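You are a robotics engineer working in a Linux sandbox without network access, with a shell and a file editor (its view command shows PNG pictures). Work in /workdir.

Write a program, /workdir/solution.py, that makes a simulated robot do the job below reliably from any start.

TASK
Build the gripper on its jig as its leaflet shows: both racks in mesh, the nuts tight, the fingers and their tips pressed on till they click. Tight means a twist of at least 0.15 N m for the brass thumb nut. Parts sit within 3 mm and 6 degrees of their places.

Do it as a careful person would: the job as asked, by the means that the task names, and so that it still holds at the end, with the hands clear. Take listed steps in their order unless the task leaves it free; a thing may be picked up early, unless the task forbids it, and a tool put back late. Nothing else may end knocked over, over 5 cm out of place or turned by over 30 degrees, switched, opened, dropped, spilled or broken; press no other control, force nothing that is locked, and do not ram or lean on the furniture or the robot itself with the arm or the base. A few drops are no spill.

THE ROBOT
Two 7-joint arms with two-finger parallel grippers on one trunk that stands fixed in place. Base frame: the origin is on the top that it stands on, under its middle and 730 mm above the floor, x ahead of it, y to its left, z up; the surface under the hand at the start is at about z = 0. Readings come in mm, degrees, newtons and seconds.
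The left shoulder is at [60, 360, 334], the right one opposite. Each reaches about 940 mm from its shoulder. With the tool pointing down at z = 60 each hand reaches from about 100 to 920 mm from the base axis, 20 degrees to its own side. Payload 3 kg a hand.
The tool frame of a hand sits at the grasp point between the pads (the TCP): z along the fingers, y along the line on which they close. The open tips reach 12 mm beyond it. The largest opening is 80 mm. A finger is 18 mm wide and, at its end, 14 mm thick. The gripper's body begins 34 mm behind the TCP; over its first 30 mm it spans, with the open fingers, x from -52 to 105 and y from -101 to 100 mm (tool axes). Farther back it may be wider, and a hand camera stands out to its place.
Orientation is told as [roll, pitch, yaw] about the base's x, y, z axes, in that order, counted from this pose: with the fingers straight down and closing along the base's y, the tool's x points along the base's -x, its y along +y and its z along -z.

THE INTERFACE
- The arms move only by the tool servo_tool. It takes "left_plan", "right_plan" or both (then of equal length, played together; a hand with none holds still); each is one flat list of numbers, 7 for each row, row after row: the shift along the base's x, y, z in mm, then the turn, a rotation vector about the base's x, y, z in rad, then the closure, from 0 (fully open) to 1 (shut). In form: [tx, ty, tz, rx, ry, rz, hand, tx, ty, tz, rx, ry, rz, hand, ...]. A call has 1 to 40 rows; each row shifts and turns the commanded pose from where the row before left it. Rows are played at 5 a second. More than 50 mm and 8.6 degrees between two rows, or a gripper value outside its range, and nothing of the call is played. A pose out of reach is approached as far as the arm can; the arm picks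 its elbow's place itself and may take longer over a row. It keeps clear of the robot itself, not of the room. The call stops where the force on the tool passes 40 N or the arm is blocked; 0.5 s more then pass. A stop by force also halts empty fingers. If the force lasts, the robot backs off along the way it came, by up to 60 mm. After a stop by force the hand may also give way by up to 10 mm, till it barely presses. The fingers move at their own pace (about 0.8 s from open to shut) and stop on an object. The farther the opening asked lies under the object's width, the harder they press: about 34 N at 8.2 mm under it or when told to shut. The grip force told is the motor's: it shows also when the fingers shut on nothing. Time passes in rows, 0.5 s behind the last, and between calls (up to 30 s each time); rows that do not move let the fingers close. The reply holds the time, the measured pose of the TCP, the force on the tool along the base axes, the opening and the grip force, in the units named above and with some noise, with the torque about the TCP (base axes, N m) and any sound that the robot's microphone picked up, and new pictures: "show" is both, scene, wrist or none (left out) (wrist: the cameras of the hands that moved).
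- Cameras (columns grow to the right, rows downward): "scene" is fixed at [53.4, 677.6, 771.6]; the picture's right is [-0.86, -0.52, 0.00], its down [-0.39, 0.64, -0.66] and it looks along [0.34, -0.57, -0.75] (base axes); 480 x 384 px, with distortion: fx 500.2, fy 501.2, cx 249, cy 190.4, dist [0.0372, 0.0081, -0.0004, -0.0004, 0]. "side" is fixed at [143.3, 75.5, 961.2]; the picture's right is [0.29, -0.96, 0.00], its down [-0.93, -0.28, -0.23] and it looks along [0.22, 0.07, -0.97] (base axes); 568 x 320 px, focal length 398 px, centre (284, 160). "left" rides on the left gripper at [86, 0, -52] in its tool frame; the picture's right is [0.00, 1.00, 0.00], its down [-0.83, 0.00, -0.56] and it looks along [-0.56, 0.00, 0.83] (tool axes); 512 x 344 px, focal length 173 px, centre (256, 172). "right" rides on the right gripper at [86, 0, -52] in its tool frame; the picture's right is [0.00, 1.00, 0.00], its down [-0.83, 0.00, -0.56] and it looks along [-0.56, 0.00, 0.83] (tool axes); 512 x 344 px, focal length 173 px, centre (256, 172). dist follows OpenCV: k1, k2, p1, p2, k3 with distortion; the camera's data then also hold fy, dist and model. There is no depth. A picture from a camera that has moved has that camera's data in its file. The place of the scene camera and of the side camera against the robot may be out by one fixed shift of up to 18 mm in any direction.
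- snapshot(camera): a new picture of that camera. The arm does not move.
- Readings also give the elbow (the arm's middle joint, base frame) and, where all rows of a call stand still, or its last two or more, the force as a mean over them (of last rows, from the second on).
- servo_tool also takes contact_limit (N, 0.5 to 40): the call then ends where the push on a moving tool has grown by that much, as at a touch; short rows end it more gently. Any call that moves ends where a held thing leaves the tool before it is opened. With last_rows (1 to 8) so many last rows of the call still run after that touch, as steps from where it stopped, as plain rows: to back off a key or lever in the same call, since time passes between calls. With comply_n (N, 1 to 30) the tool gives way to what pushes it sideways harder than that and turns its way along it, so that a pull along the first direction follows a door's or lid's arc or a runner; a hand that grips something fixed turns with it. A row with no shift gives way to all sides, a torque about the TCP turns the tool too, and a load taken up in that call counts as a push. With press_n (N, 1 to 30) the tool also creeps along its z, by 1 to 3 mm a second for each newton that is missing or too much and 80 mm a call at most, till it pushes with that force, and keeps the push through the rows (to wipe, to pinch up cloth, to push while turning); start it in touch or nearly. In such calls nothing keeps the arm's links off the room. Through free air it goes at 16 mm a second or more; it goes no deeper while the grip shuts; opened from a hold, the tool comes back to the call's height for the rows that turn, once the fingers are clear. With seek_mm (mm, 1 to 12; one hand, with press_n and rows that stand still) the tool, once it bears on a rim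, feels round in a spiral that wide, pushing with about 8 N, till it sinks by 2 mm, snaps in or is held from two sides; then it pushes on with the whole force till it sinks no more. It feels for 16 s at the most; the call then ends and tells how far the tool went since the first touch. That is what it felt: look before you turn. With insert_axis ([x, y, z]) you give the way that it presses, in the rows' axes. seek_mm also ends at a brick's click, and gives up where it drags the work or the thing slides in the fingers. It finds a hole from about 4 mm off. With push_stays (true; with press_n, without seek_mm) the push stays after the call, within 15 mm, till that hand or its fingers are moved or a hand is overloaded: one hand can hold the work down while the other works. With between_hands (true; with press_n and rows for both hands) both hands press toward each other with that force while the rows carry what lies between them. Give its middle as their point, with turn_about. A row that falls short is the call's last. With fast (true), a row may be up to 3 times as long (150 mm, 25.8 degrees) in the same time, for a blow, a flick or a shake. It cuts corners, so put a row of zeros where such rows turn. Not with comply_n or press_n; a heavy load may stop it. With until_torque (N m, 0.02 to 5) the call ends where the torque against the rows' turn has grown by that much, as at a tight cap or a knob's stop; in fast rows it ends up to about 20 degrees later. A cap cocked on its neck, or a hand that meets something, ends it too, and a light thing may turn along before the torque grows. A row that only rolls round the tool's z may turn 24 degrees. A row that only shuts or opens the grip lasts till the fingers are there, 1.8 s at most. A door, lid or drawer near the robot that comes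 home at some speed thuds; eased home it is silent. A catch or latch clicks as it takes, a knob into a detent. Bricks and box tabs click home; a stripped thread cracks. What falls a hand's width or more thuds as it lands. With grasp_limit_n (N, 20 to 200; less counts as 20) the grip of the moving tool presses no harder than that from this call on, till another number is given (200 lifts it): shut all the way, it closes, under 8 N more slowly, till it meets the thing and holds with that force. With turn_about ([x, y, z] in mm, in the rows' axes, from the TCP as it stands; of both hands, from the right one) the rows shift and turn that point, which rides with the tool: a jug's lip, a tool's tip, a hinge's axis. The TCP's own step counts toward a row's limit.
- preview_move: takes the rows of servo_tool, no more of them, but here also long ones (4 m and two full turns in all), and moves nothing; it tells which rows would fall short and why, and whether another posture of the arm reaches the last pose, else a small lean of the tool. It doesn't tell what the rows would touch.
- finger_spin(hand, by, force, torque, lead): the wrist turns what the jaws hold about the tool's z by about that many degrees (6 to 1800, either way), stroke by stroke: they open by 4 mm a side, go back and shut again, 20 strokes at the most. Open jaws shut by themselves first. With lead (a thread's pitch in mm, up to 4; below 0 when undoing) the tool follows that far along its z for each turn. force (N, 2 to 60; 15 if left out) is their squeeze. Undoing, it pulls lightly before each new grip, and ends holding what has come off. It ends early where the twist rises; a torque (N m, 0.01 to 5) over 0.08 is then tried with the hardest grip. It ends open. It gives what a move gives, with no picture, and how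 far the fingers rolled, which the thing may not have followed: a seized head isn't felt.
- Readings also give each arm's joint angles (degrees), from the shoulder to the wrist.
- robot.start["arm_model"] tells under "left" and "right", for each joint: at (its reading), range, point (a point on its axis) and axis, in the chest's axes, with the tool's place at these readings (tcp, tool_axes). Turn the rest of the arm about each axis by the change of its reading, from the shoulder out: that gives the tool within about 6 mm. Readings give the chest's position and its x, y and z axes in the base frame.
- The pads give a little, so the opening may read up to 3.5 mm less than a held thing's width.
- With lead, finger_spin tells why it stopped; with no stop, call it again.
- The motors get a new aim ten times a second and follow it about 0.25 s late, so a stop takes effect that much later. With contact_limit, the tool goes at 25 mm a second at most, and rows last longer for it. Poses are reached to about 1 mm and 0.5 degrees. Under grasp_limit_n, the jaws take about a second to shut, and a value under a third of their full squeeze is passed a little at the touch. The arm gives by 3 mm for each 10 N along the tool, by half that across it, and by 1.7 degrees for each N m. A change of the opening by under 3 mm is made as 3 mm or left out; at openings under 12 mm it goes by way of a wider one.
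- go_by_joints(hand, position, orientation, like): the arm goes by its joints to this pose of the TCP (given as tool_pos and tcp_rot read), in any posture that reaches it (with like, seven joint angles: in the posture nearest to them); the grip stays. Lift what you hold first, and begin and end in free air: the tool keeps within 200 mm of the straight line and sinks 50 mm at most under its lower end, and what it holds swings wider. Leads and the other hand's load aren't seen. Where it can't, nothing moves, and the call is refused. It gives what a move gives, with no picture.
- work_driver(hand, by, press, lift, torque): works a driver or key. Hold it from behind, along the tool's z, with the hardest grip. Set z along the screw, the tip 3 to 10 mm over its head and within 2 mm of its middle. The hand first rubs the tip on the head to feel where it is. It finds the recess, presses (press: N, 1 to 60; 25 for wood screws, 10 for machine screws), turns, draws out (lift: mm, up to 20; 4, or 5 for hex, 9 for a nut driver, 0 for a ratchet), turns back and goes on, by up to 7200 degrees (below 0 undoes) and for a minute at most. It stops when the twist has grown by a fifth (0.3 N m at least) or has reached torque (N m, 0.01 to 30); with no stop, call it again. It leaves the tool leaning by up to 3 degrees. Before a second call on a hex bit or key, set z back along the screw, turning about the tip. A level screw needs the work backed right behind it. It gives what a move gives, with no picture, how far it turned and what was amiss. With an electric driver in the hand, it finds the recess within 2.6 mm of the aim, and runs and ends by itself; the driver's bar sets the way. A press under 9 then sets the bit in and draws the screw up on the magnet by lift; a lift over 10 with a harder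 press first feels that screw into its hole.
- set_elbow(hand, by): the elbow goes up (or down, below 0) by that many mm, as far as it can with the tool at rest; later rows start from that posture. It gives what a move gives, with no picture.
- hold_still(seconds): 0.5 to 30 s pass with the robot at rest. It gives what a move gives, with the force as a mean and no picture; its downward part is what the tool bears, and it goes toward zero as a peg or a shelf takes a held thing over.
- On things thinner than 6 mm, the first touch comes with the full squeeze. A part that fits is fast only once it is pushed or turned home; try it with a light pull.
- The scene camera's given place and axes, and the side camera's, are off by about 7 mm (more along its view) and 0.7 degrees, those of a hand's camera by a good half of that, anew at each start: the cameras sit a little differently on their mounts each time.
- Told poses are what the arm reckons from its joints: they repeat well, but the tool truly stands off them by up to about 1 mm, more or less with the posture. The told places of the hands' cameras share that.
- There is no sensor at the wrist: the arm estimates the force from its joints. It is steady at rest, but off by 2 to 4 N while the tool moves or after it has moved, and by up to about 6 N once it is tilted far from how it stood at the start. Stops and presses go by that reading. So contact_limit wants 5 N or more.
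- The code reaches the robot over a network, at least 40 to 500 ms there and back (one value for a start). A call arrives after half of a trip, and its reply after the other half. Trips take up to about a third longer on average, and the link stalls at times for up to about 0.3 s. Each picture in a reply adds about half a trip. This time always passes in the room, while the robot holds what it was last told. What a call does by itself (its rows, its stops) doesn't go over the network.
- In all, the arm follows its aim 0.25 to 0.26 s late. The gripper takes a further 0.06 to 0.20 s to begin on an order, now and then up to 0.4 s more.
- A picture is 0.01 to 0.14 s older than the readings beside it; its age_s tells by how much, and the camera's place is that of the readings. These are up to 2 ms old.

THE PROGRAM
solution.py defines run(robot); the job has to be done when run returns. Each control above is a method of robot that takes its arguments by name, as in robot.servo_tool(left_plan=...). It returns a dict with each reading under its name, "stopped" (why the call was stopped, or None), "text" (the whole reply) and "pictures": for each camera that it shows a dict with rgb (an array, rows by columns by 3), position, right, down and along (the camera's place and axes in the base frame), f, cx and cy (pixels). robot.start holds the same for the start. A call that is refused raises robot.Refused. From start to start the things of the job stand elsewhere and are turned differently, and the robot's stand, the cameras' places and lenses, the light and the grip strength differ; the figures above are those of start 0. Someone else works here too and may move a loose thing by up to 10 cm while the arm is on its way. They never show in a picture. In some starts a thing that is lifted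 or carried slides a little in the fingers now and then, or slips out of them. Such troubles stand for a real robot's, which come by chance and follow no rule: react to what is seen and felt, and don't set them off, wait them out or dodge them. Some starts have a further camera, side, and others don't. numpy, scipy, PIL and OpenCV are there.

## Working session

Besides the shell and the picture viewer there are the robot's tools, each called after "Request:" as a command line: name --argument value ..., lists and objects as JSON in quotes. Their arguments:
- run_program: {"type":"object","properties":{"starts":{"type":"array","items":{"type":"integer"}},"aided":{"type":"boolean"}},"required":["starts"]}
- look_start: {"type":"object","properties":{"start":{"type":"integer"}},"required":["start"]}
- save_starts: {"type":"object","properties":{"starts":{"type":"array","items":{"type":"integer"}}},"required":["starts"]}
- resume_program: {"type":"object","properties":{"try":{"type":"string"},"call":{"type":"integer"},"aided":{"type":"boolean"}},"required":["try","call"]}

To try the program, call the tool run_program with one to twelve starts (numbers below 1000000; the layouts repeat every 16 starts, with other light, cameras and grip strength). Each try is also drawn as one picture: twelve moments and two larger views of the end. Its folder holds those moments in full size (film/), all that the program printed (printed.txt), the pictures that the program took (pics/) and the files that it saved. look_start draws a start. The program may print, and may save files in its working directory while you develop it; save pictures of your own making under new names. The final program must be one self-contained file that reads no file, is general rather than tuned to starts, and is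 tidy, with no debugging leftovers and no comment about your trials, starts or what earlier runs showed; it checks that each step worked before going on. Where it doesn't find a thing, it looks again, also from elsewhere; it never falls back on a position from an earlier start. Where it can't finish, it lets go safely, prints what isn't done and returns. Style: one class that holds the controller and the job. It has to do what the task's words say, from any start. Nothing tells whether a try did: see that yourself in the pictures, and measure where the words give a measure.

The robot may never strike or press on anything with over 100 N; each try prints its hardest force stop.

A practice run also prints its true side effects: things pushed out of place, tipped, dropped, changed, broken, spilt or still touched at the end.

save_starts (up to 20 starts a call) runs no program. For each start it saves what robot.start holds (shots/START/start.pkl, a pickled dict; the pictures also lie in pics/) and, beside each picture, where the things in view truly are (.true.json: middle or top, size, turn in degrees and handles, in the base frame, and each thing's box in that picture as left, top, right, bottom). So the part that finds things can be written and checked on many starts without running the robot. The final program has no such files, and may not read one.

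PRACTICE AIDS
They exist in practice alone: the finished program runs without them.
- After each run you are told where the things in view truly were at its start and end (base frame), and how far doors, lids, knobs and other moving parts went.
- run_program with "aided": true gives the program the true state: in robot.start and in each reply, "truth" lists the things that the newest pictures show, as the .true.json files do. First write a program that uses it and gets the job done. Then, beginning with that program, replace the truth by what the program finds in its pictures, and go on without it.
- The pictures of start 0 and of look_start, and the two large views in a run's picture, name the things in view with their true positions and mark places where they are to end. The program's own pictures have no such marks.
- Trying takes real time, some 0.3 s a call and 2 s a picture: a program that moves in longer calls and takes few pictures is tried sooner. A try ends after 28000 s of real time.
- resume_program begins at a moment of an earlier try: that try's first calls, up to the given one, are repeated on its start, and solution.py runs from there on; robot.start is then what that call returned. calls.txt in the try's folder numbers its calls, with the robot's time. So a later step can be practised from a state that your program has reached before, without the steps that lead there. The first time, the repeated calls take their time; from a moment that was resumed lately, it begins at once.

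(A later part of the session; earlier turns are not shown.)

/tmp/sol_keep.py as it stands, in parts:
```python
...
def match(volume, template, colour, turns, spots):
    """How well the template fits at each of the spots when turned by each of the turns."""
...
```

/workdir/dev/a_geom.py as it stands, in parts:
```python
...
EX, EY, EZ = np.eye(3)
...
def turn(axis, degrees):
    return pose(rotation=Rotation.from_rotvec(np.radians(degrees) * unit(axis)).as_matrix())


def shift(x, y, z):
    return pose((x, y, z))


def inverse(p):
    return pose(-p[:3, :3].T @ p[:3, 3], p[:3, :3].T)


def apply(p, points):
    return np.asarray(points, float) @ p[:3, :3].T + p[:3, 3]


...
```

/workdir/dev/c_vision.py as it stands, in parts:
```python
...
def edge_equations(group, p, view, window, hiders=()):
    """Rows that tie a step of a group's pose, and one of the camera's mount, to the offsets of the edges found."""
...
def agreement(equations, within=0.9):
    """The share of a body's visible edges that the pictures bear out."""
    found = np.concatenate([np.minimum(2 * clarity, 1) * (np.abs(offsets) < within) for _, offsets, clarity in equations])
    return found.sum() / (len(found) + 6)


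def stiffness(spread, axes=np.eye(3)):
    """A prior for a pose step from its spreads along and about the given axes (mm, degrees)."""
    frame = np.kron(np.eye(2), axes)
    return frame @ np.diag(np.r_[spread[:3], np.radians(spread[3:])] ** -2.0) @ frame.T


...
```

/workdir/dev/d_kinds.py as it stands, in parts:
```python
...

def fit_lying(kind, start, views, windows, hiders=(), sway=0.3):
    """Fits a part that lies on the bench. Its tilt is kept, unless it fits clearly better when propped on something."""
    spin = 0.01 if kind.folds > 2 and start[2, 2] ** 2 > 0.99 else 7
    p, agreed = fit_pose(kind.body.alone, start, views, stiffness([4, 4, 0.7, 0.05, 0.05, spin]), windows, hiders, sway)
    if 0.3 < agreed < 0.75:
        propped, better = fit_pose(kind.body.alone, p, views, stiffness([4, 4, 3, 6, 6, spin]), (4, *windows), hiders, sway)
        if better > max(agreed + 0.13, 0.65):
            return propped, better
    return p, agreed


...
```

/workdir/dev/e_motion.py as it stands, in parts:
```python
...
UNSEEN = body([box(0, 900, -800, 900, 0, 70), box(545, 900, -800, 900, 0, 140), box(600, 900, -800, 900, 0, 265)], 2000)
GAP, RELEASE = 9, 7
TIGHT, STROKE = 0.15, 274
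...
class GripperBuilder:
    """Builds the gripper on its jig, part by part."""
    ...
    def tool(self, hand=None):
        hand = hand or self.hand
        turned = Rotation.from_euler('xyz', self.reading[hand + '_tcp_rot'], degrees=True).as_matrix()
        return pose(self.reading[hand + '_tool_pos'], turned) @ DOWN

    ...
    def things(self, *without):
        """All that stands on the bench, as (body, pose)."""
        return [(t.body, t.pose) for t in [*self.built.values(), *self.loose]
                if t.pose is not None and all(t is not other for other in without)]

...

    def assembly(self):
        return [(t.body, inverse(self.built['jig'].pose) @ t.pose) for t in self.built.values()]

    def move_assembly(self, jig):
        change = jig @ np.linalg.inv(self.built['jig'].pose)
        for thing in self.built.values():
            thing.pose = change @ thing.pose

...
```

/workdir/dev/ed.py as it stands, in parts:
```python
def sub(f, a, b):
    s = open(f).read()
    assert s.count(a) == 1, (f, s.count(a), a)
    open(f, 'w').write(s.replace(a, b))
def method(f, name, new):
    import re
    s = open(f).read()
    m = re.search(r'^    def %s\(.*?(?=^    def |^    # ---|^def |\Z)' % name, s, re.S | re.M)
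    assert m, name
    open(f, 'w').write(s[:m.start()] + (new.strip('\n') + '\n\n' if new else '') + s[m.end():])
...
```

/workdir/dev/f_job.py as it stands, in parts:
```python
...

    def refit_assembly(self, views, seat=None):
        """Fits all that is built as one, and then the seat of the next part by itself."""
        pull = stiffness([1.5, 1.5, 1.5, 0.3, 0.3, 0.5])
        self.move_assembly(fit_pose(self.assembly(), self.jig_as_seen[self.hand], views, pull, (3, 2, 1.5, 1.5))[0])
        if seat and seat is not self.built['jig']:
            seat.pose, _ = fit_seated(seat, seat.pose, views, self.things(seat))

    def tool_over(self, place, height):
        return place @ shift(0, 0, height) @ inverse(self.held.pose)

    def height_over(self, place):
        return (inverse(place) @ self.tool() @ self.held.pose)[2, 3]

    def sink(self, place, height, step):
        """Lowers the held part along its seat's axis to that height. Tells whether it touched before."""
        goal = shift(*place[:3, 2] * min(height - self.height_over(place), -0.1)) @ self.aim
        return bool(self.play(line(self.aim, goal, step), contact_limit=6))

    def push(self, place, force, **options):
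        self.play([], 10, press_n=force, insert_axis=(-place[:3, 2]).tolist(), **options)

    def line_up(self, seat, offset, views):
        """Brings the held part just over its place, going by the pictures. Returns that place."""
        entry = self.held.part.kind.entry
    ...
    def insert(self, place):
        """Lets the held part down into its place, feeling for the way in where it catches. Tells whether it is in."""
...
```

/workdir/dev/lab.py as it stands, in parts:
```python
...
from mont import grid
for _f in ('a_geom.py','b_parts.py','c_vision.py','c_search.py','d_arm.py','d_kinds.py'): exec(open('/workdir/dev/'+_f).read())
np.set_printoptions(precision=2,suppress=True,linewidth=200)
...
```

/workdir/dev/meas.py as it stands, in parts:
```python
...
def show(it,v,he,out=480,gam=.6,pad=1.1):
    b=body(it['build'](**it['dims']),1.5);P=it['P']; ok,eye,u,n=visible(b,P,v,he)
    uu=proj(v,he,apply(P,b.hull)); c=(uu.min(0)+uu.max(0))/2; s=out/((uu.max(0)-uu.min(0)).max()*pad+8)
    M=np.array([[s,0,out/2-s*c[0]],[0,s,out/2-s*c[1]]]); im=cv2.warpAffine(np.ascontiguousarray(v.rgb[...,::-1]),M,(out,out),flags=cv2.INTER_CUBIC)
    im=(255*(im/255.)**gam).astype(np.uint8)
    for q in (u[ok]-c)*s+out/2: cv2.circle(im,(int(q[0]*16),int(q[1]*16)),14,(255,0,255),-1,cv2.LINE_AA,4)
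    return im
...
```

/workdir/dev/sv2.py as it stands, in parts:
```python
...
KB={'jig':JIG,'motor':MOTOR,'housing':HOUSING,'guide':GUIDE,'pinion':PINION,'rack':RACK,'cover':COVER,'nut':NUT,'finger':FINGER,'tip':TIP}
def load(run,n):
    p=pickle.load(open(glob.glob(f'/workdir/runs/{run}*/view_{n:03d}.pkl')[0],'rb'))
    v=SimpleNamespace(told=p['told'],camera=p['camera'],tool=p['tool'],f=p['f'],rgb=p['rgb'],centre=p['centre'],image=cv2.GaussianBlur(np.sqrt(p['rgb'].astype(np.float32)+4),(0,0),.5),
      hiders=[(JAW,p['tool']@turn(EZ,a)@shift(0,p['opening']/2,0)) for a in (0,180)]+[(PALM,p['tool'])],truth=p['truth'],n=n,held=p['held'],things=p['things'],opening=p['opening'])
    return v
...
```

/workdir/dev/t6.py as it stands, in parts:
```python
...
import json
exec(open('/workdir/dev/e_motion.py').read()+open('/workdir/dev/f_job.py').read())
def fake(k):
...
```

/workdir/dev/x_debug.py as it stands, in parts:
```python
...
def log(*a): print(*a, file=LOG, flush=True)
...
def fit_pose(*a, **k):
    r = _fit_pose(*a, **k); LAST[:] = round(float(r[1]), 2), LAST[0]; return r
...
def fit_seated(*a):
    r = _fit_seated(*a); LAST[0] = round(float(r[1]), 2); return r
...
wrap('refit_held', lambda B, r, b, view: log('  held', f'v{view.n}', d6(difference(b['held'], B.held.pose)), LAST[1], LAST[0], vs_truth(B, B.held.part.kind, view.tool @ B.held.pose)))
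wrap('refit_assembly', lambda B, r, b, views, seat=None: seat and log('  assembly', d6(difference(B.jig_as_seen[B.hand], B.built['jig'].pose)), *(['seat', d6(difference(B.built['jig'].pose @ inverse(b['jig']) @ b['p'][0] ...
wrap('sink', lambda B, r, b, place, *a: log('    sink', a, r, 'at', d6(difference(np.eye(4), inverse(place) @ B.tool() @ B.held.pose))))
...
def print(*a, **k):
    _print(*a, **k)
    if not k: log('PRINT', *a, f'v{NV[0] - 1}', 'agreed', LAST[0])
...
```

```bash
cd /workdir/dev; cat > s5.py <<'EOF'
# s5.py RUNS: insertion attempts that needed a seek or failed
import sys,glob,re,collections
stat=collections.defaultdict(lambda:[0,0,0]); show=[]
for d in sorted(sum((glob.glob(f'/workdir/runs/{r}*') for r in sys.argv[1:]),[])):
    try: L=open(d+'/log.txt').read().split('\n')
    except Exception: continue
    kind='?'; cur=None
    def close(ok):
        global cur
        if cur is not None and len(cur)>0:
            seek=any(re.match(r'\s+push \((8|12),',l) for l in cur); s=stat[kind]; s[0]+=1; s[1]+=seek; s[2]+=not ok
            if seek or not ok:
                t=[]
                for l in cur:
                    m=re.match(r'\s+(sink|push) \(([-\d.]+).*?\) ?(True|False)? at \[(.*?)\]',l)
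                    if m and m[3]!='False': x=[float(a) for a in m[4].split()]; t.append(f"{m[1][0]}{m[2] if m[1]=='push' else ''}({x[0]:.0f},{x[1]:.0f},{x[2]:.1f})")
                show.append((kind,d.split('/')[-1],'ok' if ok else 'FAIL',' '.join(t)))
        cur=None
    nh=0
    for l in L:
        m=re.match(r'\s+refit (\w+)',l)
        if m: close(False); kind=m[1]
        if l.startswith('  held'):
            if cur and any('1.2)' in c for c in cur): close(False)
            cur=[]
        elif l.startswith(('    sink','    push')) and cur is not None: cur.append(l)
        elif l.startswith(('  confirm','  tighten')): close(True)
        elif l.startswith(('PRINT','  set_down')):
            if cur and any('1.2)' in c for c in cur): close(False)
            cur=None
print({k:v for k,v in stat.items()})
for s in sorted(show): print(*s)
EOF
python3 s5.py 01 02 | cut -c1-170 | grep -v "024_start54 FAIL $" | head -120
```

```text
{'motor': [16, 0, 0], 'housing': [16, 3, 0], 'guide': [16, 1, 0], 'pinion': [17, 0, 3], 'rack': [29, 4, 4], 'cover': [12, 1, 0], 'nut': [24, 4, 3], 'finger': [19, 2, 0], 
cover 021_start44 ok s(0,0,15.1) p8(0,1,-1.2)
finger 021_start44 ok s(1,1,11.1) p8(0,0,1.7) p28(1,1,0.1)
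finger 021_start49 ok s(0,0,11.3) p8(-1,1,0.9) p28(-1,-0,-0.2)
guide 021_start49 ok s(0,0,29.8) p8(-1,-0,0.7)
housing 021_start44 ok s(-0,0,7.5) p8(1,-2,-0.3)
housing 022_start50 ok s(0,0,6.3) p8(-1,0,0.1)
housing 022_start53 ok s(-1,1,65.3) p8(1,0,0.5)
nut 015_start36 FAIL s(-0,-0,9.1)
nut 015_start36 FAIL s(0,-0,9.7)
nut 015_start37 FAIL s(-1,-0,10.3)
nut 021_start46 ok s(-1,1,9.4) p8(0,-2,5.7)
nut 024_start51 ok s(0,0,8.5) p8(-2,-0,5.1)
nut 024_start52 ok s(-0,0,9.3) p8(-3,0,5.7)
nut 024_start53 ok s(0,-1,9.0) p8(-1,-0,6.0)
pinion 015_start37 FAIL s(-1,-0,2.3) p10(0,-3,2.3) p14(-1,1,2.4)
pinion 015_start37 FAIL s(0,0,3.0) p10(-4,-0,2.6) p14(-3,-0,2.1)
pinion 021_start49 FAIL s(0,-0,1.0)
rack 015_start34 FAIL s(-0,1,11.6) p10(-1,1,-2.7)
rack 015_start34 FAIL s(0,0,0.2)
rack 015_start36 FAIL s(-1,-0,8.7) p10(2,-2,8.7) p14(0,2,8.0)
rack 015_start36 FAIL s(0,-0,15.3) p10(-1,-0,11.1) p14(-8,1,9.8)
rack 021_start44 ok s(-0,0,9.1) p8(1,-2,0.7)
rack 021_start44 ok s(0,0,10.1) p8(3,-0,1.2)
rack 024_start51 ok s(-1,0,2.3) p8(-2,0,1.0)
rack 024_start53 ok s(0,-0,1.9) p8(-2,-1,1.5)
tip 015_start32 FAIL p28(-3,1,-37.5) p30(-4,1,-48.2)
tip 015_start32 FAIL p28(-4,0,-16.4) p30(-4,0,-16.5)
tip 015_start32 FAIL s(-0,-0,17.7) p10(-2,0,17.4) p14(3,4,-27.9) p28(4,4,-28.1) p30(4,4,-28.2)
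tip 021_start46 ok s(0,-1,18.2) p8(-0,-0,8.4) p28(-0,-0,2.8)
tip 021_start47 FAIL 
tip 021_start47 FAIL 
tip 021_start47 FAIL 
tip 021_start47 FAIL 
tip 021_start47 FAIL 
tip 021_start47 FAIL 
tip 021_start47 FAIL 
tip 021_start47 FAIL 
tip 021_start47 FAIL 
tip 021_start47 FAIL 
tip 021_start47 FAIL 
tip 021_start47 FAIL 
tip 021_start47 FAIL 
tip 021_start47 FAIL 
tip 021_start47 FAIL s(0,-0,20.7) p8(3,-1,20.1) p12(2,0,20.2)
tip 021_start47 FAIL s(0,0,21.3) p8(3,-1,20.5) p12(3,-0,20.5)
tip 021_start49 ok s(-0,-1,14.1) p8(0,-0,4.4) p28(-0,1,-0.5)
tip 024_start51 ok s(-0,0,18.5) p8(0,1,8.1) p28(-0,0,2.6)
tip 024_start51 ok s(-0,1,17.3) p8(0,1,7.1) p28(0,4,1.5)
tip 024_start52 ok s(-0,-0,17.5) p8(0,-1,6.3) p28(-0,0,2.2)
tip 024_start54 FAIL s(-0,-1,11.3) p28(-1,-4,9.1) p30(-2,-4,9.0)
tip 024_start54 FAIL s(-0,0,17.9) p8(-3,-2,12.7) p12(-2,1,11.5) p28(-2,-1,8.0) p30(-1,-1,4.7)
tip 024_start54 FAIL s(-1,-1,12.9) p8(0,-0,12.9) p12(-6,2,12.1)
tip 024_start54 FAIL s(0,-0,12.8) p8(1,1,13.0) p12(13,-2,-33.4) p28(13,-4,-35.4) p30(13,-4,-35.6)
tip 024_start54 FAIL s(0,-0,14.9) p8(-1,-0,13.7) p12(-11,2,-30.7) p28(-13,2,-42.0) p30(-12,2,-49.4)
tip 024_start54 FAIL s(0,-0,20.5) p8(-1,2,19.8) p12(-2,3,13.6)
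tip 024_start54 FAIL s(0,0,11.5) p28(2,3,10.4) p30(2,3,10.4)
tip 024_start54 FAIL s(0,0,13.4) p8(0,1,12.8) p12(2,-4,14.0)
tip 024_start54 FAIL s(0,0,18.8) p8(-15,-0,-26.7) p28(-19,1,-39.2) p30(-19,1,-43.1)
tip 024_start54 FAIL s(0,2,12.9) p8(-0,3,11.8) p28(0,7,10.3) p30(0,7,10.4)
tip 024_start54 FAIL s(0,2,14.3) p8(2,6,13.4) p12(2,4,6.9) p28(2,5,3.1) p30(2,5,0.8)
tip 024_start54 ok s(0,-1,17.8) p8(-0,0,11.1) p28(0,-0,1.8)
```

```bash
cd /workdir; grep -n "pop" runs/*/log.txt | cut -c1-200; awk '/DONE first finger/{f=1} f' runs/021_start47/log.txt | grep -vE "shade|preview" | cut -c1-190 | head -60
```

```text
runs/021_start47/log.txt:207:   #857 z 157.4 F [0.0, 2.4, 3.1] w 79.5 | heard: pop stopped in row 5: the force on the tool passed its limit at 48 N (the readings are from after the stop)
DONE first finger #774 t=1164.0 cpu=78
  refit finger v103 [ 0.3 -1.  -0.1 -0.  -0.   0.4] 0.79 est-true [-1.1  0.1 -0.6] yaw -18.8/161.0 tilt 101.9/103
  take True 1 lean 3.0 w 17.2 spot [array([149., 228.])] #789
  set_down [179. 209.  46.] #795
  refit finger v105 [-2.5 -0.1  0.4  0.   0.   0.2] 0.83 est-true [-0.8  0.4  0.1] yaw -179.8/0.0 tilt 101.9/103
  take True 1 lean 34.0 w 17.2 spot [array([243., 259.])] #812
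  set_down [248. 238.  66.] #820
  refit finger v107 [-0.2 -1.6 -0.4  0.  -0.  -0.5] 0.81 est-true [-0.1  0.2 -0.4] yaw 59.5/-120.0 tilt 0.0/0
  take True 1 lean 0.0 w 18.0 spot [] #837
  held v109 [-0.5  0.5 -0.7 -0.1 -0.   0. ] 0.84 0.41 est-true [-0.1  0.4 -0.5] yaw 90.7/-89.0 tilt 0.4/0
  assembly [ 0.1 -0.2  1.   0.4 -0.6 -0. ] seat [-0.3  0.2 -0.   0.  -0.1 -0. ] 0.66
    sink (18, 3) False at [-1.2 -0.7 17.6 -0.4  0.1  0.2]
  held v110 [-0.   0.3  0.   0.  -0.  -0. ] 0.85 0.47 est-true [-0.6  0.4 -0. ] yaw 90.7/-89.0 tilt 1.0/1
  assembly [-0.4 -0.1  1.   0.4 -0.5 -0. ] seat [-0.   0.4  0.   0.  -0.6  0. ] 0.59
    sink (10, 1.2) False at [ 0.9  0.5  9.   0.   0.  -0.3]
    sink (3, 2.5) False at [ 0.2  0.7  3.3  0.   0.  -0.3]
    sink (-3.5, 1.2) True at [ 0.8  0.4  2.   0.1  0.  -0.3]
   #852 28 z 120.8 F [-1.8, -4.1, 26.6] w 18.0 | heard: snap
    push (28,) at [ 2.7 -1.9 -0.1  0.2 -0.5 -0.2]
  assembly [-0.1  0.1  1.1  0.6 -0.8 -0.5] seat [ 0.1 -2.8 -0.  -0.   0.2 -0. ] 0.36
  confirm v111 [ 0.7  5.  -0.  -0.8  1.7  0.6] 0.84 est-true [-0.8  0.7 -0.8] yaw 90.6/-90.0 tilt 0.6/0
DONE second finger #855 t=1282.5 cpu=85
   #857 z 157.4 F [0.0, 2.4, 3.1] w 79.5 | heard: pop stopped in row 5: the force on the tool passed its limit at 48 N (the readings are from after the stop)
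PRINT Trying again: the arm was stopped on its way. v111 agreed 0.84
  study tip v115 est-true [  3.1   0.7 -10.5] yaw -26.6/103.0 tilt 94.5/90
  study tip v118 est-true [-1.2 -0.7  0.3] yaw -169.8/-19.0 tilt 90.0/90
  refit tip v120 [-0.2  0.8  0.1 -0.  -0.  -0.2] 0.82 est-true [-1.4  0.2  0.4] yaw -19.8/-19.0 tilt 90.0/90
  take True 1 lean 15.0 w 23.8 spot [array([246., 104.])] #894
  set_down [252.  92.  47.] #901
  refit tip v122 [-2.3  2.6 -0.4 -0.  -0.   0.4] 0.81 est-true [-1.3  0.1 -0.9] yaw 136.6/120.0 tilt 90.0/90
  take True 1 lean 30.0 w 23.8 spot [] #916
  held v124 [ 0.1 -0.3  0.1  0.1  0.  -0.1] 0.43 0.41 est-true [-0.2 -0.5 -1. ] yaw -90.2/-90.0 tilt 3.1/3
  assembly [-0.1  0.9  0.7  0.3 -0.4 -0.1] seat [-0.2  0.2 -0.   1.1 -1.9  0.3] 0.37
    sink (22, 3) False at [-0.8  0.7 22.1 -0.1 -0.1 -0.1]
PRINT Trying again: the tip has slid in the fingers. v125 agreed 0.59
  set_down [253. 254.  64.] #934
  refit tip v127 [-0.3 -1.3  0.1  0.   0.  -1.1] 0.75 est-true [-0.1 -0.1 -0.4] yaw -72.6/-120.0 tilt 90.0/90
  take True 1 lean 30.0 w 23.8 spot [] #949
  held v129 [-0.2 -0.1 -0.3 -0.   0.   0. ] 0.48 0.53 est-true [ 0.1 -0.2  0.5] yaw 90.9/-89.0 tilt 4.5/5
  assembly [-0.3  1.3  0.5  0.4 -0.2 -0.2] seat [-0.   0.9 -0.   0.8 -1.5  0.1] 0.44
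    sink (22, 3) False at [-1.2 -2.1 22.5 -0.   0.2  0.6]
  held v130 [-0.2 -0.1 -0.3  0.   0.1 -0. ] 0.55 0.58 est-true [-0.3 -0.3  0.8] yaw 90.9/-89.0 tilt 5.9/7
  assembly [-0.3  1.2  0.5  0.3 -0.2 -0.1] seat [ 0.   0.4 -0.   0.5 -0.3 -0. ] 0.47
    sink (14, 1.2) True at [ 0.5  0.  21.3 -0.  -0.1 -0. ]
   #966 8 3 z 159.3 F [-3.6, 0.6, 7.5] w 24.8 | the right tool went since the first touch: [0.4, 2.7, -0.5]
    push (8,) at [ 2.8 -1.1 20.5 -0.3 -0.5 -1. ]
   #967 12 4 z 159.3 F [-2.2, 4.1, 7.7] w 24.8 | the right tool went since the first touch: [-0.5, 0.3, -0.1]
    push (12,) at [ 3.2 -0.4 20.5 -0.4 -0.2 -0.1]
  held v132 [ 0.1 -0.2  0.1  0.1  0.1 -0.1] 0.58 0.56 est-true [-0.4 -0.2  0.8] yaw 90.8/-89.0 tilt 6.0/6
  assembly [-0.4  1.   0.9  0.4 -0.2 -0.4] seat [ 0.5 -6.6 -0.2 -0.8 -1.8  0.2] 0.51
    sink (22, 3) False at [ 0.1  1.6 21.7  0.4  0.   0.4]
  held v133 [-0.1 -0.1 -0.1 -0.   0.   0. ] 0.49 0.47 est-true [-1.  -0.7  0.8] yaw 90.8/-89.0 tilt 7.4/8
  assembly [-0.4  1.   0.7  0.3 -0.2 -0.3] seat [ 0.1 -1.5 -0.   1.   0.5  0.2] 0.59
    sink (14, 1.2) True at [ 0.3 -0.4 20.7 -0.1 -0.3  0.2]
   #984 8 3 z 158.4 F [-2.9, 1.8, 3.6] w 24.8 | the right tool went since the first touch: [0.1, 2.1, -0.2]
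    push (8,) at [ 2.9 -0.8 20.1 -0.3 -0.4 -1.2]
   #985 12 4 z 158.4 F [-3.9, 2.1, 7.1] w 24.8 | the right tool went since the first touch: [-0.3, -0.7, 0.0]
    push (12,) at [ 2.3  0.  20.2 -0.2 -0.4  0.8]
  set_down [250. 255.  50.] #994
  refit tip v135 [-0.3 -1.5 -0.2  0.  -0.  -0.2] 0.77 est-true [-0.3 -0.1 -0.7] yaw 72.4/-120.0 tilt 90.0/90
```

```bash
cd /workdir/dev; mkdir -p old3; cp a_geom.py b_parts.py c_vision.py c_search.py d_arm.py d_kinds.py e_motion.py f_job.py x_debug.py old3/; cat ed.py lab.py | head -60; cat t6.py | head -12
python3 - <<'EOF'
from ed import *
sub('d_kinds.py', '''def fit_lying(kind''', '''def fit_jaw(group, home, last, views, hiders):
    """Fits a rack with what sits on it. It may have slid from its home, and leans inward under their weight."""
    def merit(p, agreed):
        return agreed - 0.006 * np.linalg.norm(p[:3, 3] - last[:3, 3])
    starts = [home @ shift(x, 0, 0) @ turn(EX, a) for x in np.arange(-10.5, 26, 1.5) for a in (0, -2, -4)[:2 * len(group) - 1]]
    starts.sort(key=lambda p: -merit(p, agreement([edge_equations(group, p, view, 1.5, hiders) for view in views])))
    pull = stiffness([2, 0.4, 0.2, 1.5, 0.3, 0.3], home[:3, :3])
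    return max((fit_pose(group, p, views, pull, (2.5, 2, 1.5), hiders, 0.15) for p in starts[:4]), key=lambda fit: merit(*fit))


def fit_lying(kind''')
method('f_job.py', 'refit_assembly', '''    def refit_assembly(self, views, seat=None):
        """Fits all that is built and can't slide as one, and then the jaws and the seat of the next part by themselves."""
        jaws = [part for side in JAWS for part in self.jaw(side).values()]
        group, pull = self.assembly(*jaws), stiffness([1.5, 1.5, 1.5, 0.3, 0.3, 0.5])
        hiders = [(part.body, part.pose) for part in jaws]
        self.move_assembly(fit_pose(group, self.jig_as_seen[self.hand], views, pull, (3, 2, 1.5, 1.5), hiders)[0])
        if seat and all(seat is not other for other in (self.built['jig'], *jaws)):
            seat.pose, _ = fit_seated(seat, seat.pose, views, self.things(seat))
        for side in JAWS * bool(jaws):
            self.refit_jaw(side, views)

    def jaw(self, side):
        """A rack and what sits on it by their names, once the cover holds the racks in."""
        return {name: self.built[name] for name in side if name in self.built and 'cover' in self.built}

    def refit_jaw(self, side, views):
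        """Fits a jaw anew. Returns how far it stands from its place, along its rack."""
        jaw, places, rack = self.jaw(side), self.places(), side[0]
        group = [(part.body, inverse(places[rack]) @ places[name]) for name, part in jaw.items()]
        p, _ = fit_jaw(group, places[rack], jaw[rack].pose, views, self.things(*jaw.values()))
        for part, (_, offset) in zip(jaw.values(), group):
            part.pose = p @ offset
''')
sub('e_motion.py', '''    def assembly(self):
        return [(t.body, inverse(self.built['jig'].pose) @ t.pose) for t in self.built.values()]''', '''    def assembly(self, *without):
        return [(t.body, inverse(self.built['jig'].pose) @ t.pose) for t in self.built.values()
                if all(t is not other for other in without)]''')
sub('e_motion.py', "GAP, RELEASE = 9, 7", "JAWS = [[side + name for name in (' rack', ' finger', ' tip')] for side in ('first', 'second')]\nGAP, RELEASE = 9, 7")
EOF
cat > s6.py <<'EOF'
# s6.py RUNS: jaw refits offline against the truth
import subprocess; subprocess.run('cat a_geom.py b_parts.py c_vision.py c_search.py d_arm.py d_kinds.py e_motion.py f_job.py > /tmp/cur.py',shell=True)
import sys,glob,pickle,os,time; sys.path.insert(0,'/tmp')
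from cur import *
from sv2 import load,KB
np.set_printoptions(precision=1,suppress=True,linewidth=200)
B=GripperBuilder(SimpleNamespace(start=pickle.load(open('/workdir/shots/0/start.pkl','rb'))))
KINDS={k.name:k for _,k,_,_ in B.steps}
CENTRE = {'rack': ('toothed rack', (0, 0, 16)), 'finger': ('gripper finger', (0, -8.8, 31)), 'tip': ('rubber fingertip', (0, 0, 11)),'cover': ('slotted cover', (0, 0, 3))}
def err(v,k,p):
    c=apply(p,CENTRE[k][1]); T=[t for t in v.truth if t['name']==CENTRE[k][0]]
    if not T: return np.full(3,np.nan)
    t=min(T,key=lambda t:np.linalg.norm(c-t['centre'])); e=c-t['centre']
    return e if np.linalg.norm(e)<30 else np.full(3,np.nan)
def state(v):
    names=iter(s[0] for s in B.steps); B.built={}; B.loose=[]
    for k,p,b in v.things:
        t=SimpleNamespace(body=KB[k],pose=p,kind=KINDS.get(k))
        if k=='jig': B.built['jig']=t; B.jig_as_seen={'left':p}
        elif b: B.built[next(names)]=t
        else: B.loose.append(t)
if __name__=='__main__':
  R=[]
  for d in sorted(sum((glob.glob(f'/workdir/runs/{r}*') for r in sys.argv[1:]),[])):
    run=os.path.basename(d); N=len(glob.glob(d+'/view_*.pkl')); V=[]
    for n in range(N):
        try: V.append(load(run,n))
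        except Exception: V.append(None)
    n=0; count=0
    while n<N-3:
        vs=V[n:n+3]
        if all(v and v.held and v.held[0] in('tip','finger') for v in vs) and count<6:
            count+=1
            for v in vs: v.hiders.append((KB[v.held[0]],v.tool@v.held[1]))
            state(vs[0]); k=vs[0].held[0]; seatname=('second' if 'first '+k in B.built else 'first')+(' rack' if k=='finger' else ' finger')
            t0=time.time(); B.refit_assembly(vs[:2],B.built[seatname]); B.refit_assembly([vs[0],vs[2]],B.built[seatname]); t0=time.time()-t0
            sk=seatname.split()[1]; new=err(vs[2],sk,B.built[seatname].pose); held=err(vs[2],k,vs[2].tool@vs[2].held[1])
            nxt=V[n+3]; old=np.full(3,np.nan)
            state(vs[2]); old=err(vs[2],sk,B.built[seatname].pose)
            print(run,n+2,seatname,'old',old-held,'new',new-held,f'{t0:.1f}s'); R.append(np.r_[old-held,new-held]); n+=3
        else: n+=1
  R=np.array(R); print(np.sqrt(np.nanmean(R**2,0)).round(2).tolist(), np.nanmedian(abs(R),0).round(2).tolist())
EOF
python3 s6.py 021 022 024
```

```text
def sub(f, a, b):
    s = open(f).read()
    assert s.count(a) == 1, (f, s.count(a), a)
    open(f, 'w').write(s.replace(a, b))
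def method(f, name, new):
    import re
    s = open(f).read()
    m = re.search(r'^    def %s\(.*?(?=^    def |^    # ---|^def |\Z)' % name, s, re.S | re.M)
    assert m, name
    open(f, 'w').write(s[:m.start()] + (new.strip('\n') + '\n\n' if new else '') + s[m.end():])
def func(f, name, new):
    import re
    s = open(f).read()
    m = re.search(r'^def %s\(.*?(?=^\S|\Z)' % name, s, re.S | re.M)
    assert m, name
    open(f, 'w').write(s[:m.start()] + (new.strip('\n') + '\n\n\n' if new else '') + s[m.end():])
import sys,glob,pickle,time,os; sys.path.insert(0,'/workdir/dev')
from mont import grid
for _f in ('a_geom.py','b_parts.py','c_vision.py','c_search.py','d_arm.py','d_kinds.py'): exec(open('/workdir/dev/'+_f).read())
np.set_printoptions(precision=2,suppress=True,linewidth=200)
def LV(pat,mount=np.eye(4)):
    out=[]
    for f in sorted(glob.glob(f'/workdir/runs/{pat}*.pkl')):
        p=pickle.load(open(f,'rb')); v=make_view(p,mount,p['tool'],p['opening']); v.name=f; v.truth=p.get('truth'); out.append(v)
    return out
BOD={'gear motor':(MOTOR,(0,0,31.5)),'motor housing':(HOUSING,(0,0,17.5)),'rack guide':(GUIDE,(0,0,7)),'brass pinion':(PINION,(0,0,12)),'slotted cover':(COVER,(0,0,3)),'toothed rack':(RACK,(0,0,16)),'brass thumb nut':(NUT,(0,0,8)),'gripper finger':(FINGER,(0,-8.8,31)),'rubber fingertip':(TIP,(0,0,11))}
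def tpose(t):
    b,c=BOD[t['name']]; R=turn(EZ,t['yaw'])
    if t['name']=='brass pinion': R=R@turn(EZ,18)
    return pose(t['centre'])@R@turn(EY,t['tilt'])@shift(*-np.array(c))
def truths(vs):
    T={}
    for v in vs:
        for t in v.truth or []:
            if t['name'] in BOD: T[(t['name'],round(t['centre'][0]/9),round(t['centre'][1]/9))]=t
    return list(T.values())
def overlay(v,items,c,half,out=400,gam=.6):
    u=project(v,np.array(c,float)); z=apply(inverse(v.camera),c)[2]; s=out/2/(half*v.f/z)
    im=cv2.warpAffine(np.ascontiguousarray(v.rgb[...,::-1]),np.array([[s,0,out/2-s*u[0]],[0,s,out/2-s*u[1]]]),(out,out),flags=cv2.INTER_CUBIC); im=(255*(im/255.)**gam).astype(np.uint8)
    for i,(b,p) in enumerate(items):
        for q in (visible_edges(b,p,v,items)[1]-u)*s+out/2: cv2.circle(im,(int(q[0]*16),int(q[1]*16)),12,[(255,0,255),(0,255,255),(255,255,0)][i%3],-1,cv2.LINE_AA,4)
    return im
SURV=sorted(os.path.basename(d) for d in glob.glob('/workdir/runs/01[123]_*'))
from lab import *
import json
exec(open('/workdir/dev/e_motion.py').read()+open('/workdir/dev/f_job.py').read())
def fake(k):
    run=SURV[k]; n=int(run.split('start')[1])%16
    st=pickle.load(open(f'/workdir/shots/{n}/start.pkl','rb')); B=GripperBuilder(SimpleNamespace(start=st,Refused=Trouble))
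    vs=LV(run+'/survey',pickle.load(open('mounts.pkl','rb'))[run]); B.find_jig(vs); V=B.bench_volume(vs); B.find_parts(V,vs); B.map_bench(V,vs); return B,vs
def simulate(B):
    def take(part,plan):
        g=part.kind.grips.tools[plan.grip]; B.hand=list(SIDES)[plan.hand]; B.cur=part,g
        print(f' {part.kind.name[:4]} {B.hand[0]}{lean_of(part.pose@plan.twin@g):.0f}',end=''); return True
    def set_down(spots):
021_start44 103 first rack old [-0.7 -0.4  0.6] new [-1.  -0.6  0.6] 1.4s
021_start44 113 second rack old [ 0.   0.7 -0. ] new [0.  0.7 0.4] 2.5s
021_start46 83 first rack old [-0.2  0.2  1. ] new [-0.9 -0.1  0.6] 1.4s
021_start46 93 second rack old [-0.  -1.1  0.7] new [-0.6 -0.9  0.3] 2.6s
021_start46 103 first finger old [-0.4  1.2 -1.1] new [-0.6  1.6 -0.6] 3.9s
021_start46 114 second finger old [-0.3 -0.2 -1.3] new [-0.2 -0.1 -2.3] 4.5s
021_start47 100 first rack old [-0.4 -0.5  0.2] new [-0.4 -0.6  0.4] 1.3s
021_start47 110 second rack old [ 0.5 -0.9  0.2] new [ 0.2 -0.8  0.2] 2.8s
021_start47 125 first finger old [ 1.1  7.4 -1. ] new [-0.7 -0.8 -1.3] 4.4s
021_start47 130 first finger old [ 0.7  8.1 -3.4] new [ 1.  -1.  -2.6] 4.4s
021_start47 133 first finger old [ 0.8  0.5 -3.6] new [ 2.   0.6 -2.4] 4.4s
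021_start47 138 first finger old [ 1.3 -5.3 -3. ] new [ 1.  -5.2 -1.8] 4.6s
021_start49 105 first rack old [0.  1.4 1.4] new [0.  1.1 1.1] 1.6s
021_start49 119 second rack old [-0.2  0.6 -0.3] new [-0.1  0.5 -0.4] 2.7s
021_start49 129 first finger old [ 1.2 -0.7  2.2] new [ 0.5 -0.7  1.2] 4.1s
024_start51 148 first rack old [ 0.2 -0.5 -0.4] new [ 0.4 -0.4 -0.3] 1.3s
024_start51 165 second rack old [-0.7 -0.7  0.3] new [-1.3 -0.6  0. ] 2.6s
024_start51 173 first finger old [ 0.8  0.9 -0.6] new [ 0.9 -0.  -0.1] 4.0s
024_start51 182 second finger old [ 0.3  0.5 -1.3] new [ 0.6  0.3 -2.8] 4.7s
024_start52 138 first rack old [-0.6  0.4 -0.4] new [-0.7  0.4 -0.5] 1.4s
024_start52 157 second rack old [ 0.  -0.5 -0.1] new [-0.1 -0.6 -0.3] 2.5s
024_start52 167 first finger old [2.1 0.8 0.2] new [ 0.3  0.9 -0.1] 4.0s
024_start52 178 second finger old [ 0.4  0.5 -0.3] new [ 0.7  0.2 -1.5] 4.4s
024_start53 119 first rack old [-0.7 -0.7  0.2] new [-0.7 -0.7 -0.2] 1.3s
024_start53 136 second rack old [-0.8 -0.7 -0.1] new [-1.1 -0.2 -0.4] 2.6s
024_start53 147 first finger old [-0.2  0.7  1.1] new [-0.4  0.6  1.6] 3.9s
024_start53 158 second finger old [-1.1  0.6  0.2] new [-1.   0.6 -1.1] 4.5s
024_start54 135 first rack old [-0.2  0.3 -0.3] new [-0.5  0.2 -0.2] 1.3s
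024_start54 143 second rack old [-1.1 -1.8  0.3] new [-1.2 -1.7  0.2] 2.5s
024_start54 157 first finger old [-0.3  0.7 -0.1] new [-0.2  0.7  0.4] 3.8s
024_start54 168 second finger old [-5.7  0.8  1.8] new [-0.5  0.4 -1.2] 4.4s
024_start54 171 second finger old [-7.3 -0.2  2.4] new [-0.3 -0.6  0.2] 4.7s
024_start54 189 second finger old [-4.8 21.  -0.2] new [ 0.3 -0.6 -1.7] 4.7s
[1.95, 4.29, 1.35, 0.75, 1.16, 1.18] [0.59, 0.7, 0.37, 0.63, 0.63, 0.55]
```

```bash
cd /workdir; for s in 52 53 54; do echo == $s; grep -B2 -A1 FLIPPED runs/024_start$s/log.txt | grep -vE "shade|^--|preview|assembly|confirm" | cut -c1-110 | head -50; done
```

```text
== 52
  FLIPPED [-39.6, 67.2, 63.4, 154.6, -133.3, 36.7, 56.3]
  lose pinion [251.  -4.  -0.] from jig [-96. -80.]
  set_down [413. 326.  49.] #667
  FLIPPED [-108.2, -22.8, 123.9, 157.0, 116.3, 28.7, -142.0]
  refit nut v119 [-2.7  3.7 -0.1  0.   0.   1.8] 0.65 est-true [ 2.2  1.2 -0.5] yaw 43.0/-135.0 tilt 90.0/90
  take True 1  lean 19.0 w 17.2 spot [array([335., 323.])] #986
  set_down [332. 306.  78.] #993
  FLIPPED [57.3, 48.9, 21.0, 103.3, -130.8, 64.9, -33.8]
DONE first tip #1192 t=2110.9 cpu=134
  FLIPPED [-20.3, 8.4, 66.6, 148.7, 118.8, 37.3, 21.8]
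== 53
  take True 1  lean 46.0 w 17.0 spot [array([451., -45.])] #912
  set_down [434. -41.  69.] #919
  FLIPPED [14.7, 22.1, 23.0, 137.2, 149.5, 21.5, -174.3]
  refit finger v116 [-1.1 -0.2 -0.4  0.  -0.  -0.1] 0.84 est-true [-0.2 -0.4 -0.4] yaw -120.1/60.0 tilt 0.0/0
  take True 1  lean 19.0 w 17.0 spot [array([435., -37.])] #974
  set_down [442. -53.  68.] #981
  FLIPPED [15.5, 23.9, 13.4, 147.1, 147.5, 57.0, 0.0]
  lose finger [436. -35.   0.] from jig [  39. -160.]
DONE first tip #1117 t=1588.7 cpu=111
  FLIPPED [9.6, 16.9, 37.4, 135.7, 116.2, 33.5, 22.4]
== 54
  take True 0  lean 41.0 w 17.2 spot [array([319., -46.])] #60
  set_down [296. -19.  52.] #68
  FLIPPED [18.4, 24.7, 40.9, 149.9, -138.2, 49.2, -25.2]
  FLIPPED [18.4, 24.7, 40.9, 149.9, -138.2, 49.2, -25.2]
  FLIPPED [18.4, 24.7, 40.9, 149.9, -138.2, 49.2, -25.2]
calibrate right [ 1.7 -1.9 -1.5 -0.3  0.  -0.2] jig [397.4 125.2   0.8  -0.    0.1  -0.3]
  set_down [299. 262.  68.] #1349
  FLIPPED [60.8, 40.4, 15.3, 111.4, -119.0, 49.3, -35.6]
  refit finger v132 [-2.9 -1.5  0.4  0.   0.   0.4] 0.89 est-true [ 0.2 -0.   0.4] yaw 30.4/-150.0 tilt 0.0/0
DONE first tip #1505 t=1770.7 cpu=167
  FLIPPED [5.1, 17.7, 43.3, 135.3, 119.0, 30.2, 19.1]
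```

```bash
cd /workdir; grep -B6 -A3 "passed its limit" runs/024_start52/log.txt | cut -c1-230; grep -B5 -A3 -E "stopped on its way" runs/024_start53/log.txt | cut -c1-260
```

```text
    sink (22.5, 3) False at [-1.5  0.4 22.6 -0.2  0.2 -0.2]
  held v86 [ 0.1  0.2  0.1 -0.1 -0.   0. ] 0.8 0.33 est-true [ 0.3  0.1 -0.4] yaw 125.5/-18.0 tilt 0.3/1
  assembly [-0.3  0.4  0.6  0.1  0.  -0.2] seat [ 0.1  0.2 -0.  -0.   0.   0. ] 0.63
    sink (14.5, 1.2) False at [-0.2 -0.7 14.4  0.5  0.1 -0.2]
    sink (3, 2.5) False at [-0.5 -0.7  3.3  0.5  0.1 -0.2]
    sink (-3.5, 1.2) True at [-0.4 -0.7 -0.6  0.5  0.1 -0.2]
   #484 z 92.3 F [0.7, 0.1, 1.9] w 21.1 | stopped in row 1: the force on the tool passed its limit at 40 N (the readings are from after the stop)
  assembly [-0.3  0.5  0.8 -0.3  0.5 -0.4] seat [-0.2  0.1 -0.  -0.  -0.   0. ] 0.25
  confirm v87 [-0.2 -0.2 -0.  -0.  -0.   0. ] 0.78 est-true [0.  1.1 0.4] yaw 89.5/-18.0 tilt 0.7/0
DONE pinion #486 t=806.1 cpu=83
  take True 1  lean 25.0 w 23.7 spot [array([259., -81.])] #128
  set_down [267. -82.  52.] #135
  lose motor [254. -81.   0.] from jig [-143. -206.]
PRINT Trying again: a motor is not where it was. v32 agreed 0.12
   #162 z 109.3 F [0.3, -2.0, 0.0] w 80.0 | stopped in row 7: the arm was blocked (arm near the robot's body)
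PRINT Trying again: the arm was stopped on its way. v38 agreed 0.19
   #163 z 113.3 F [-0.5, -0.8, -0.2] w 80.0 | stopped in row 2: the arm was blocked (arm near the robot's body)
   #164 z 113.3 F [-0.2, -1.0, 0.1] w 80.0 | right hand out of reach, approached as far as the arm can: row 2 (row 2: the arm would meet the robot's body; short by 2.0 mm and 4.0 degrees)
   #165 preview right hand would fall short: row 2, 3, 4, 5, 6, 7, 8, 9, 10, 11, 12, 13, 14, 15, 16, 17 (row 2: the arm would 
```

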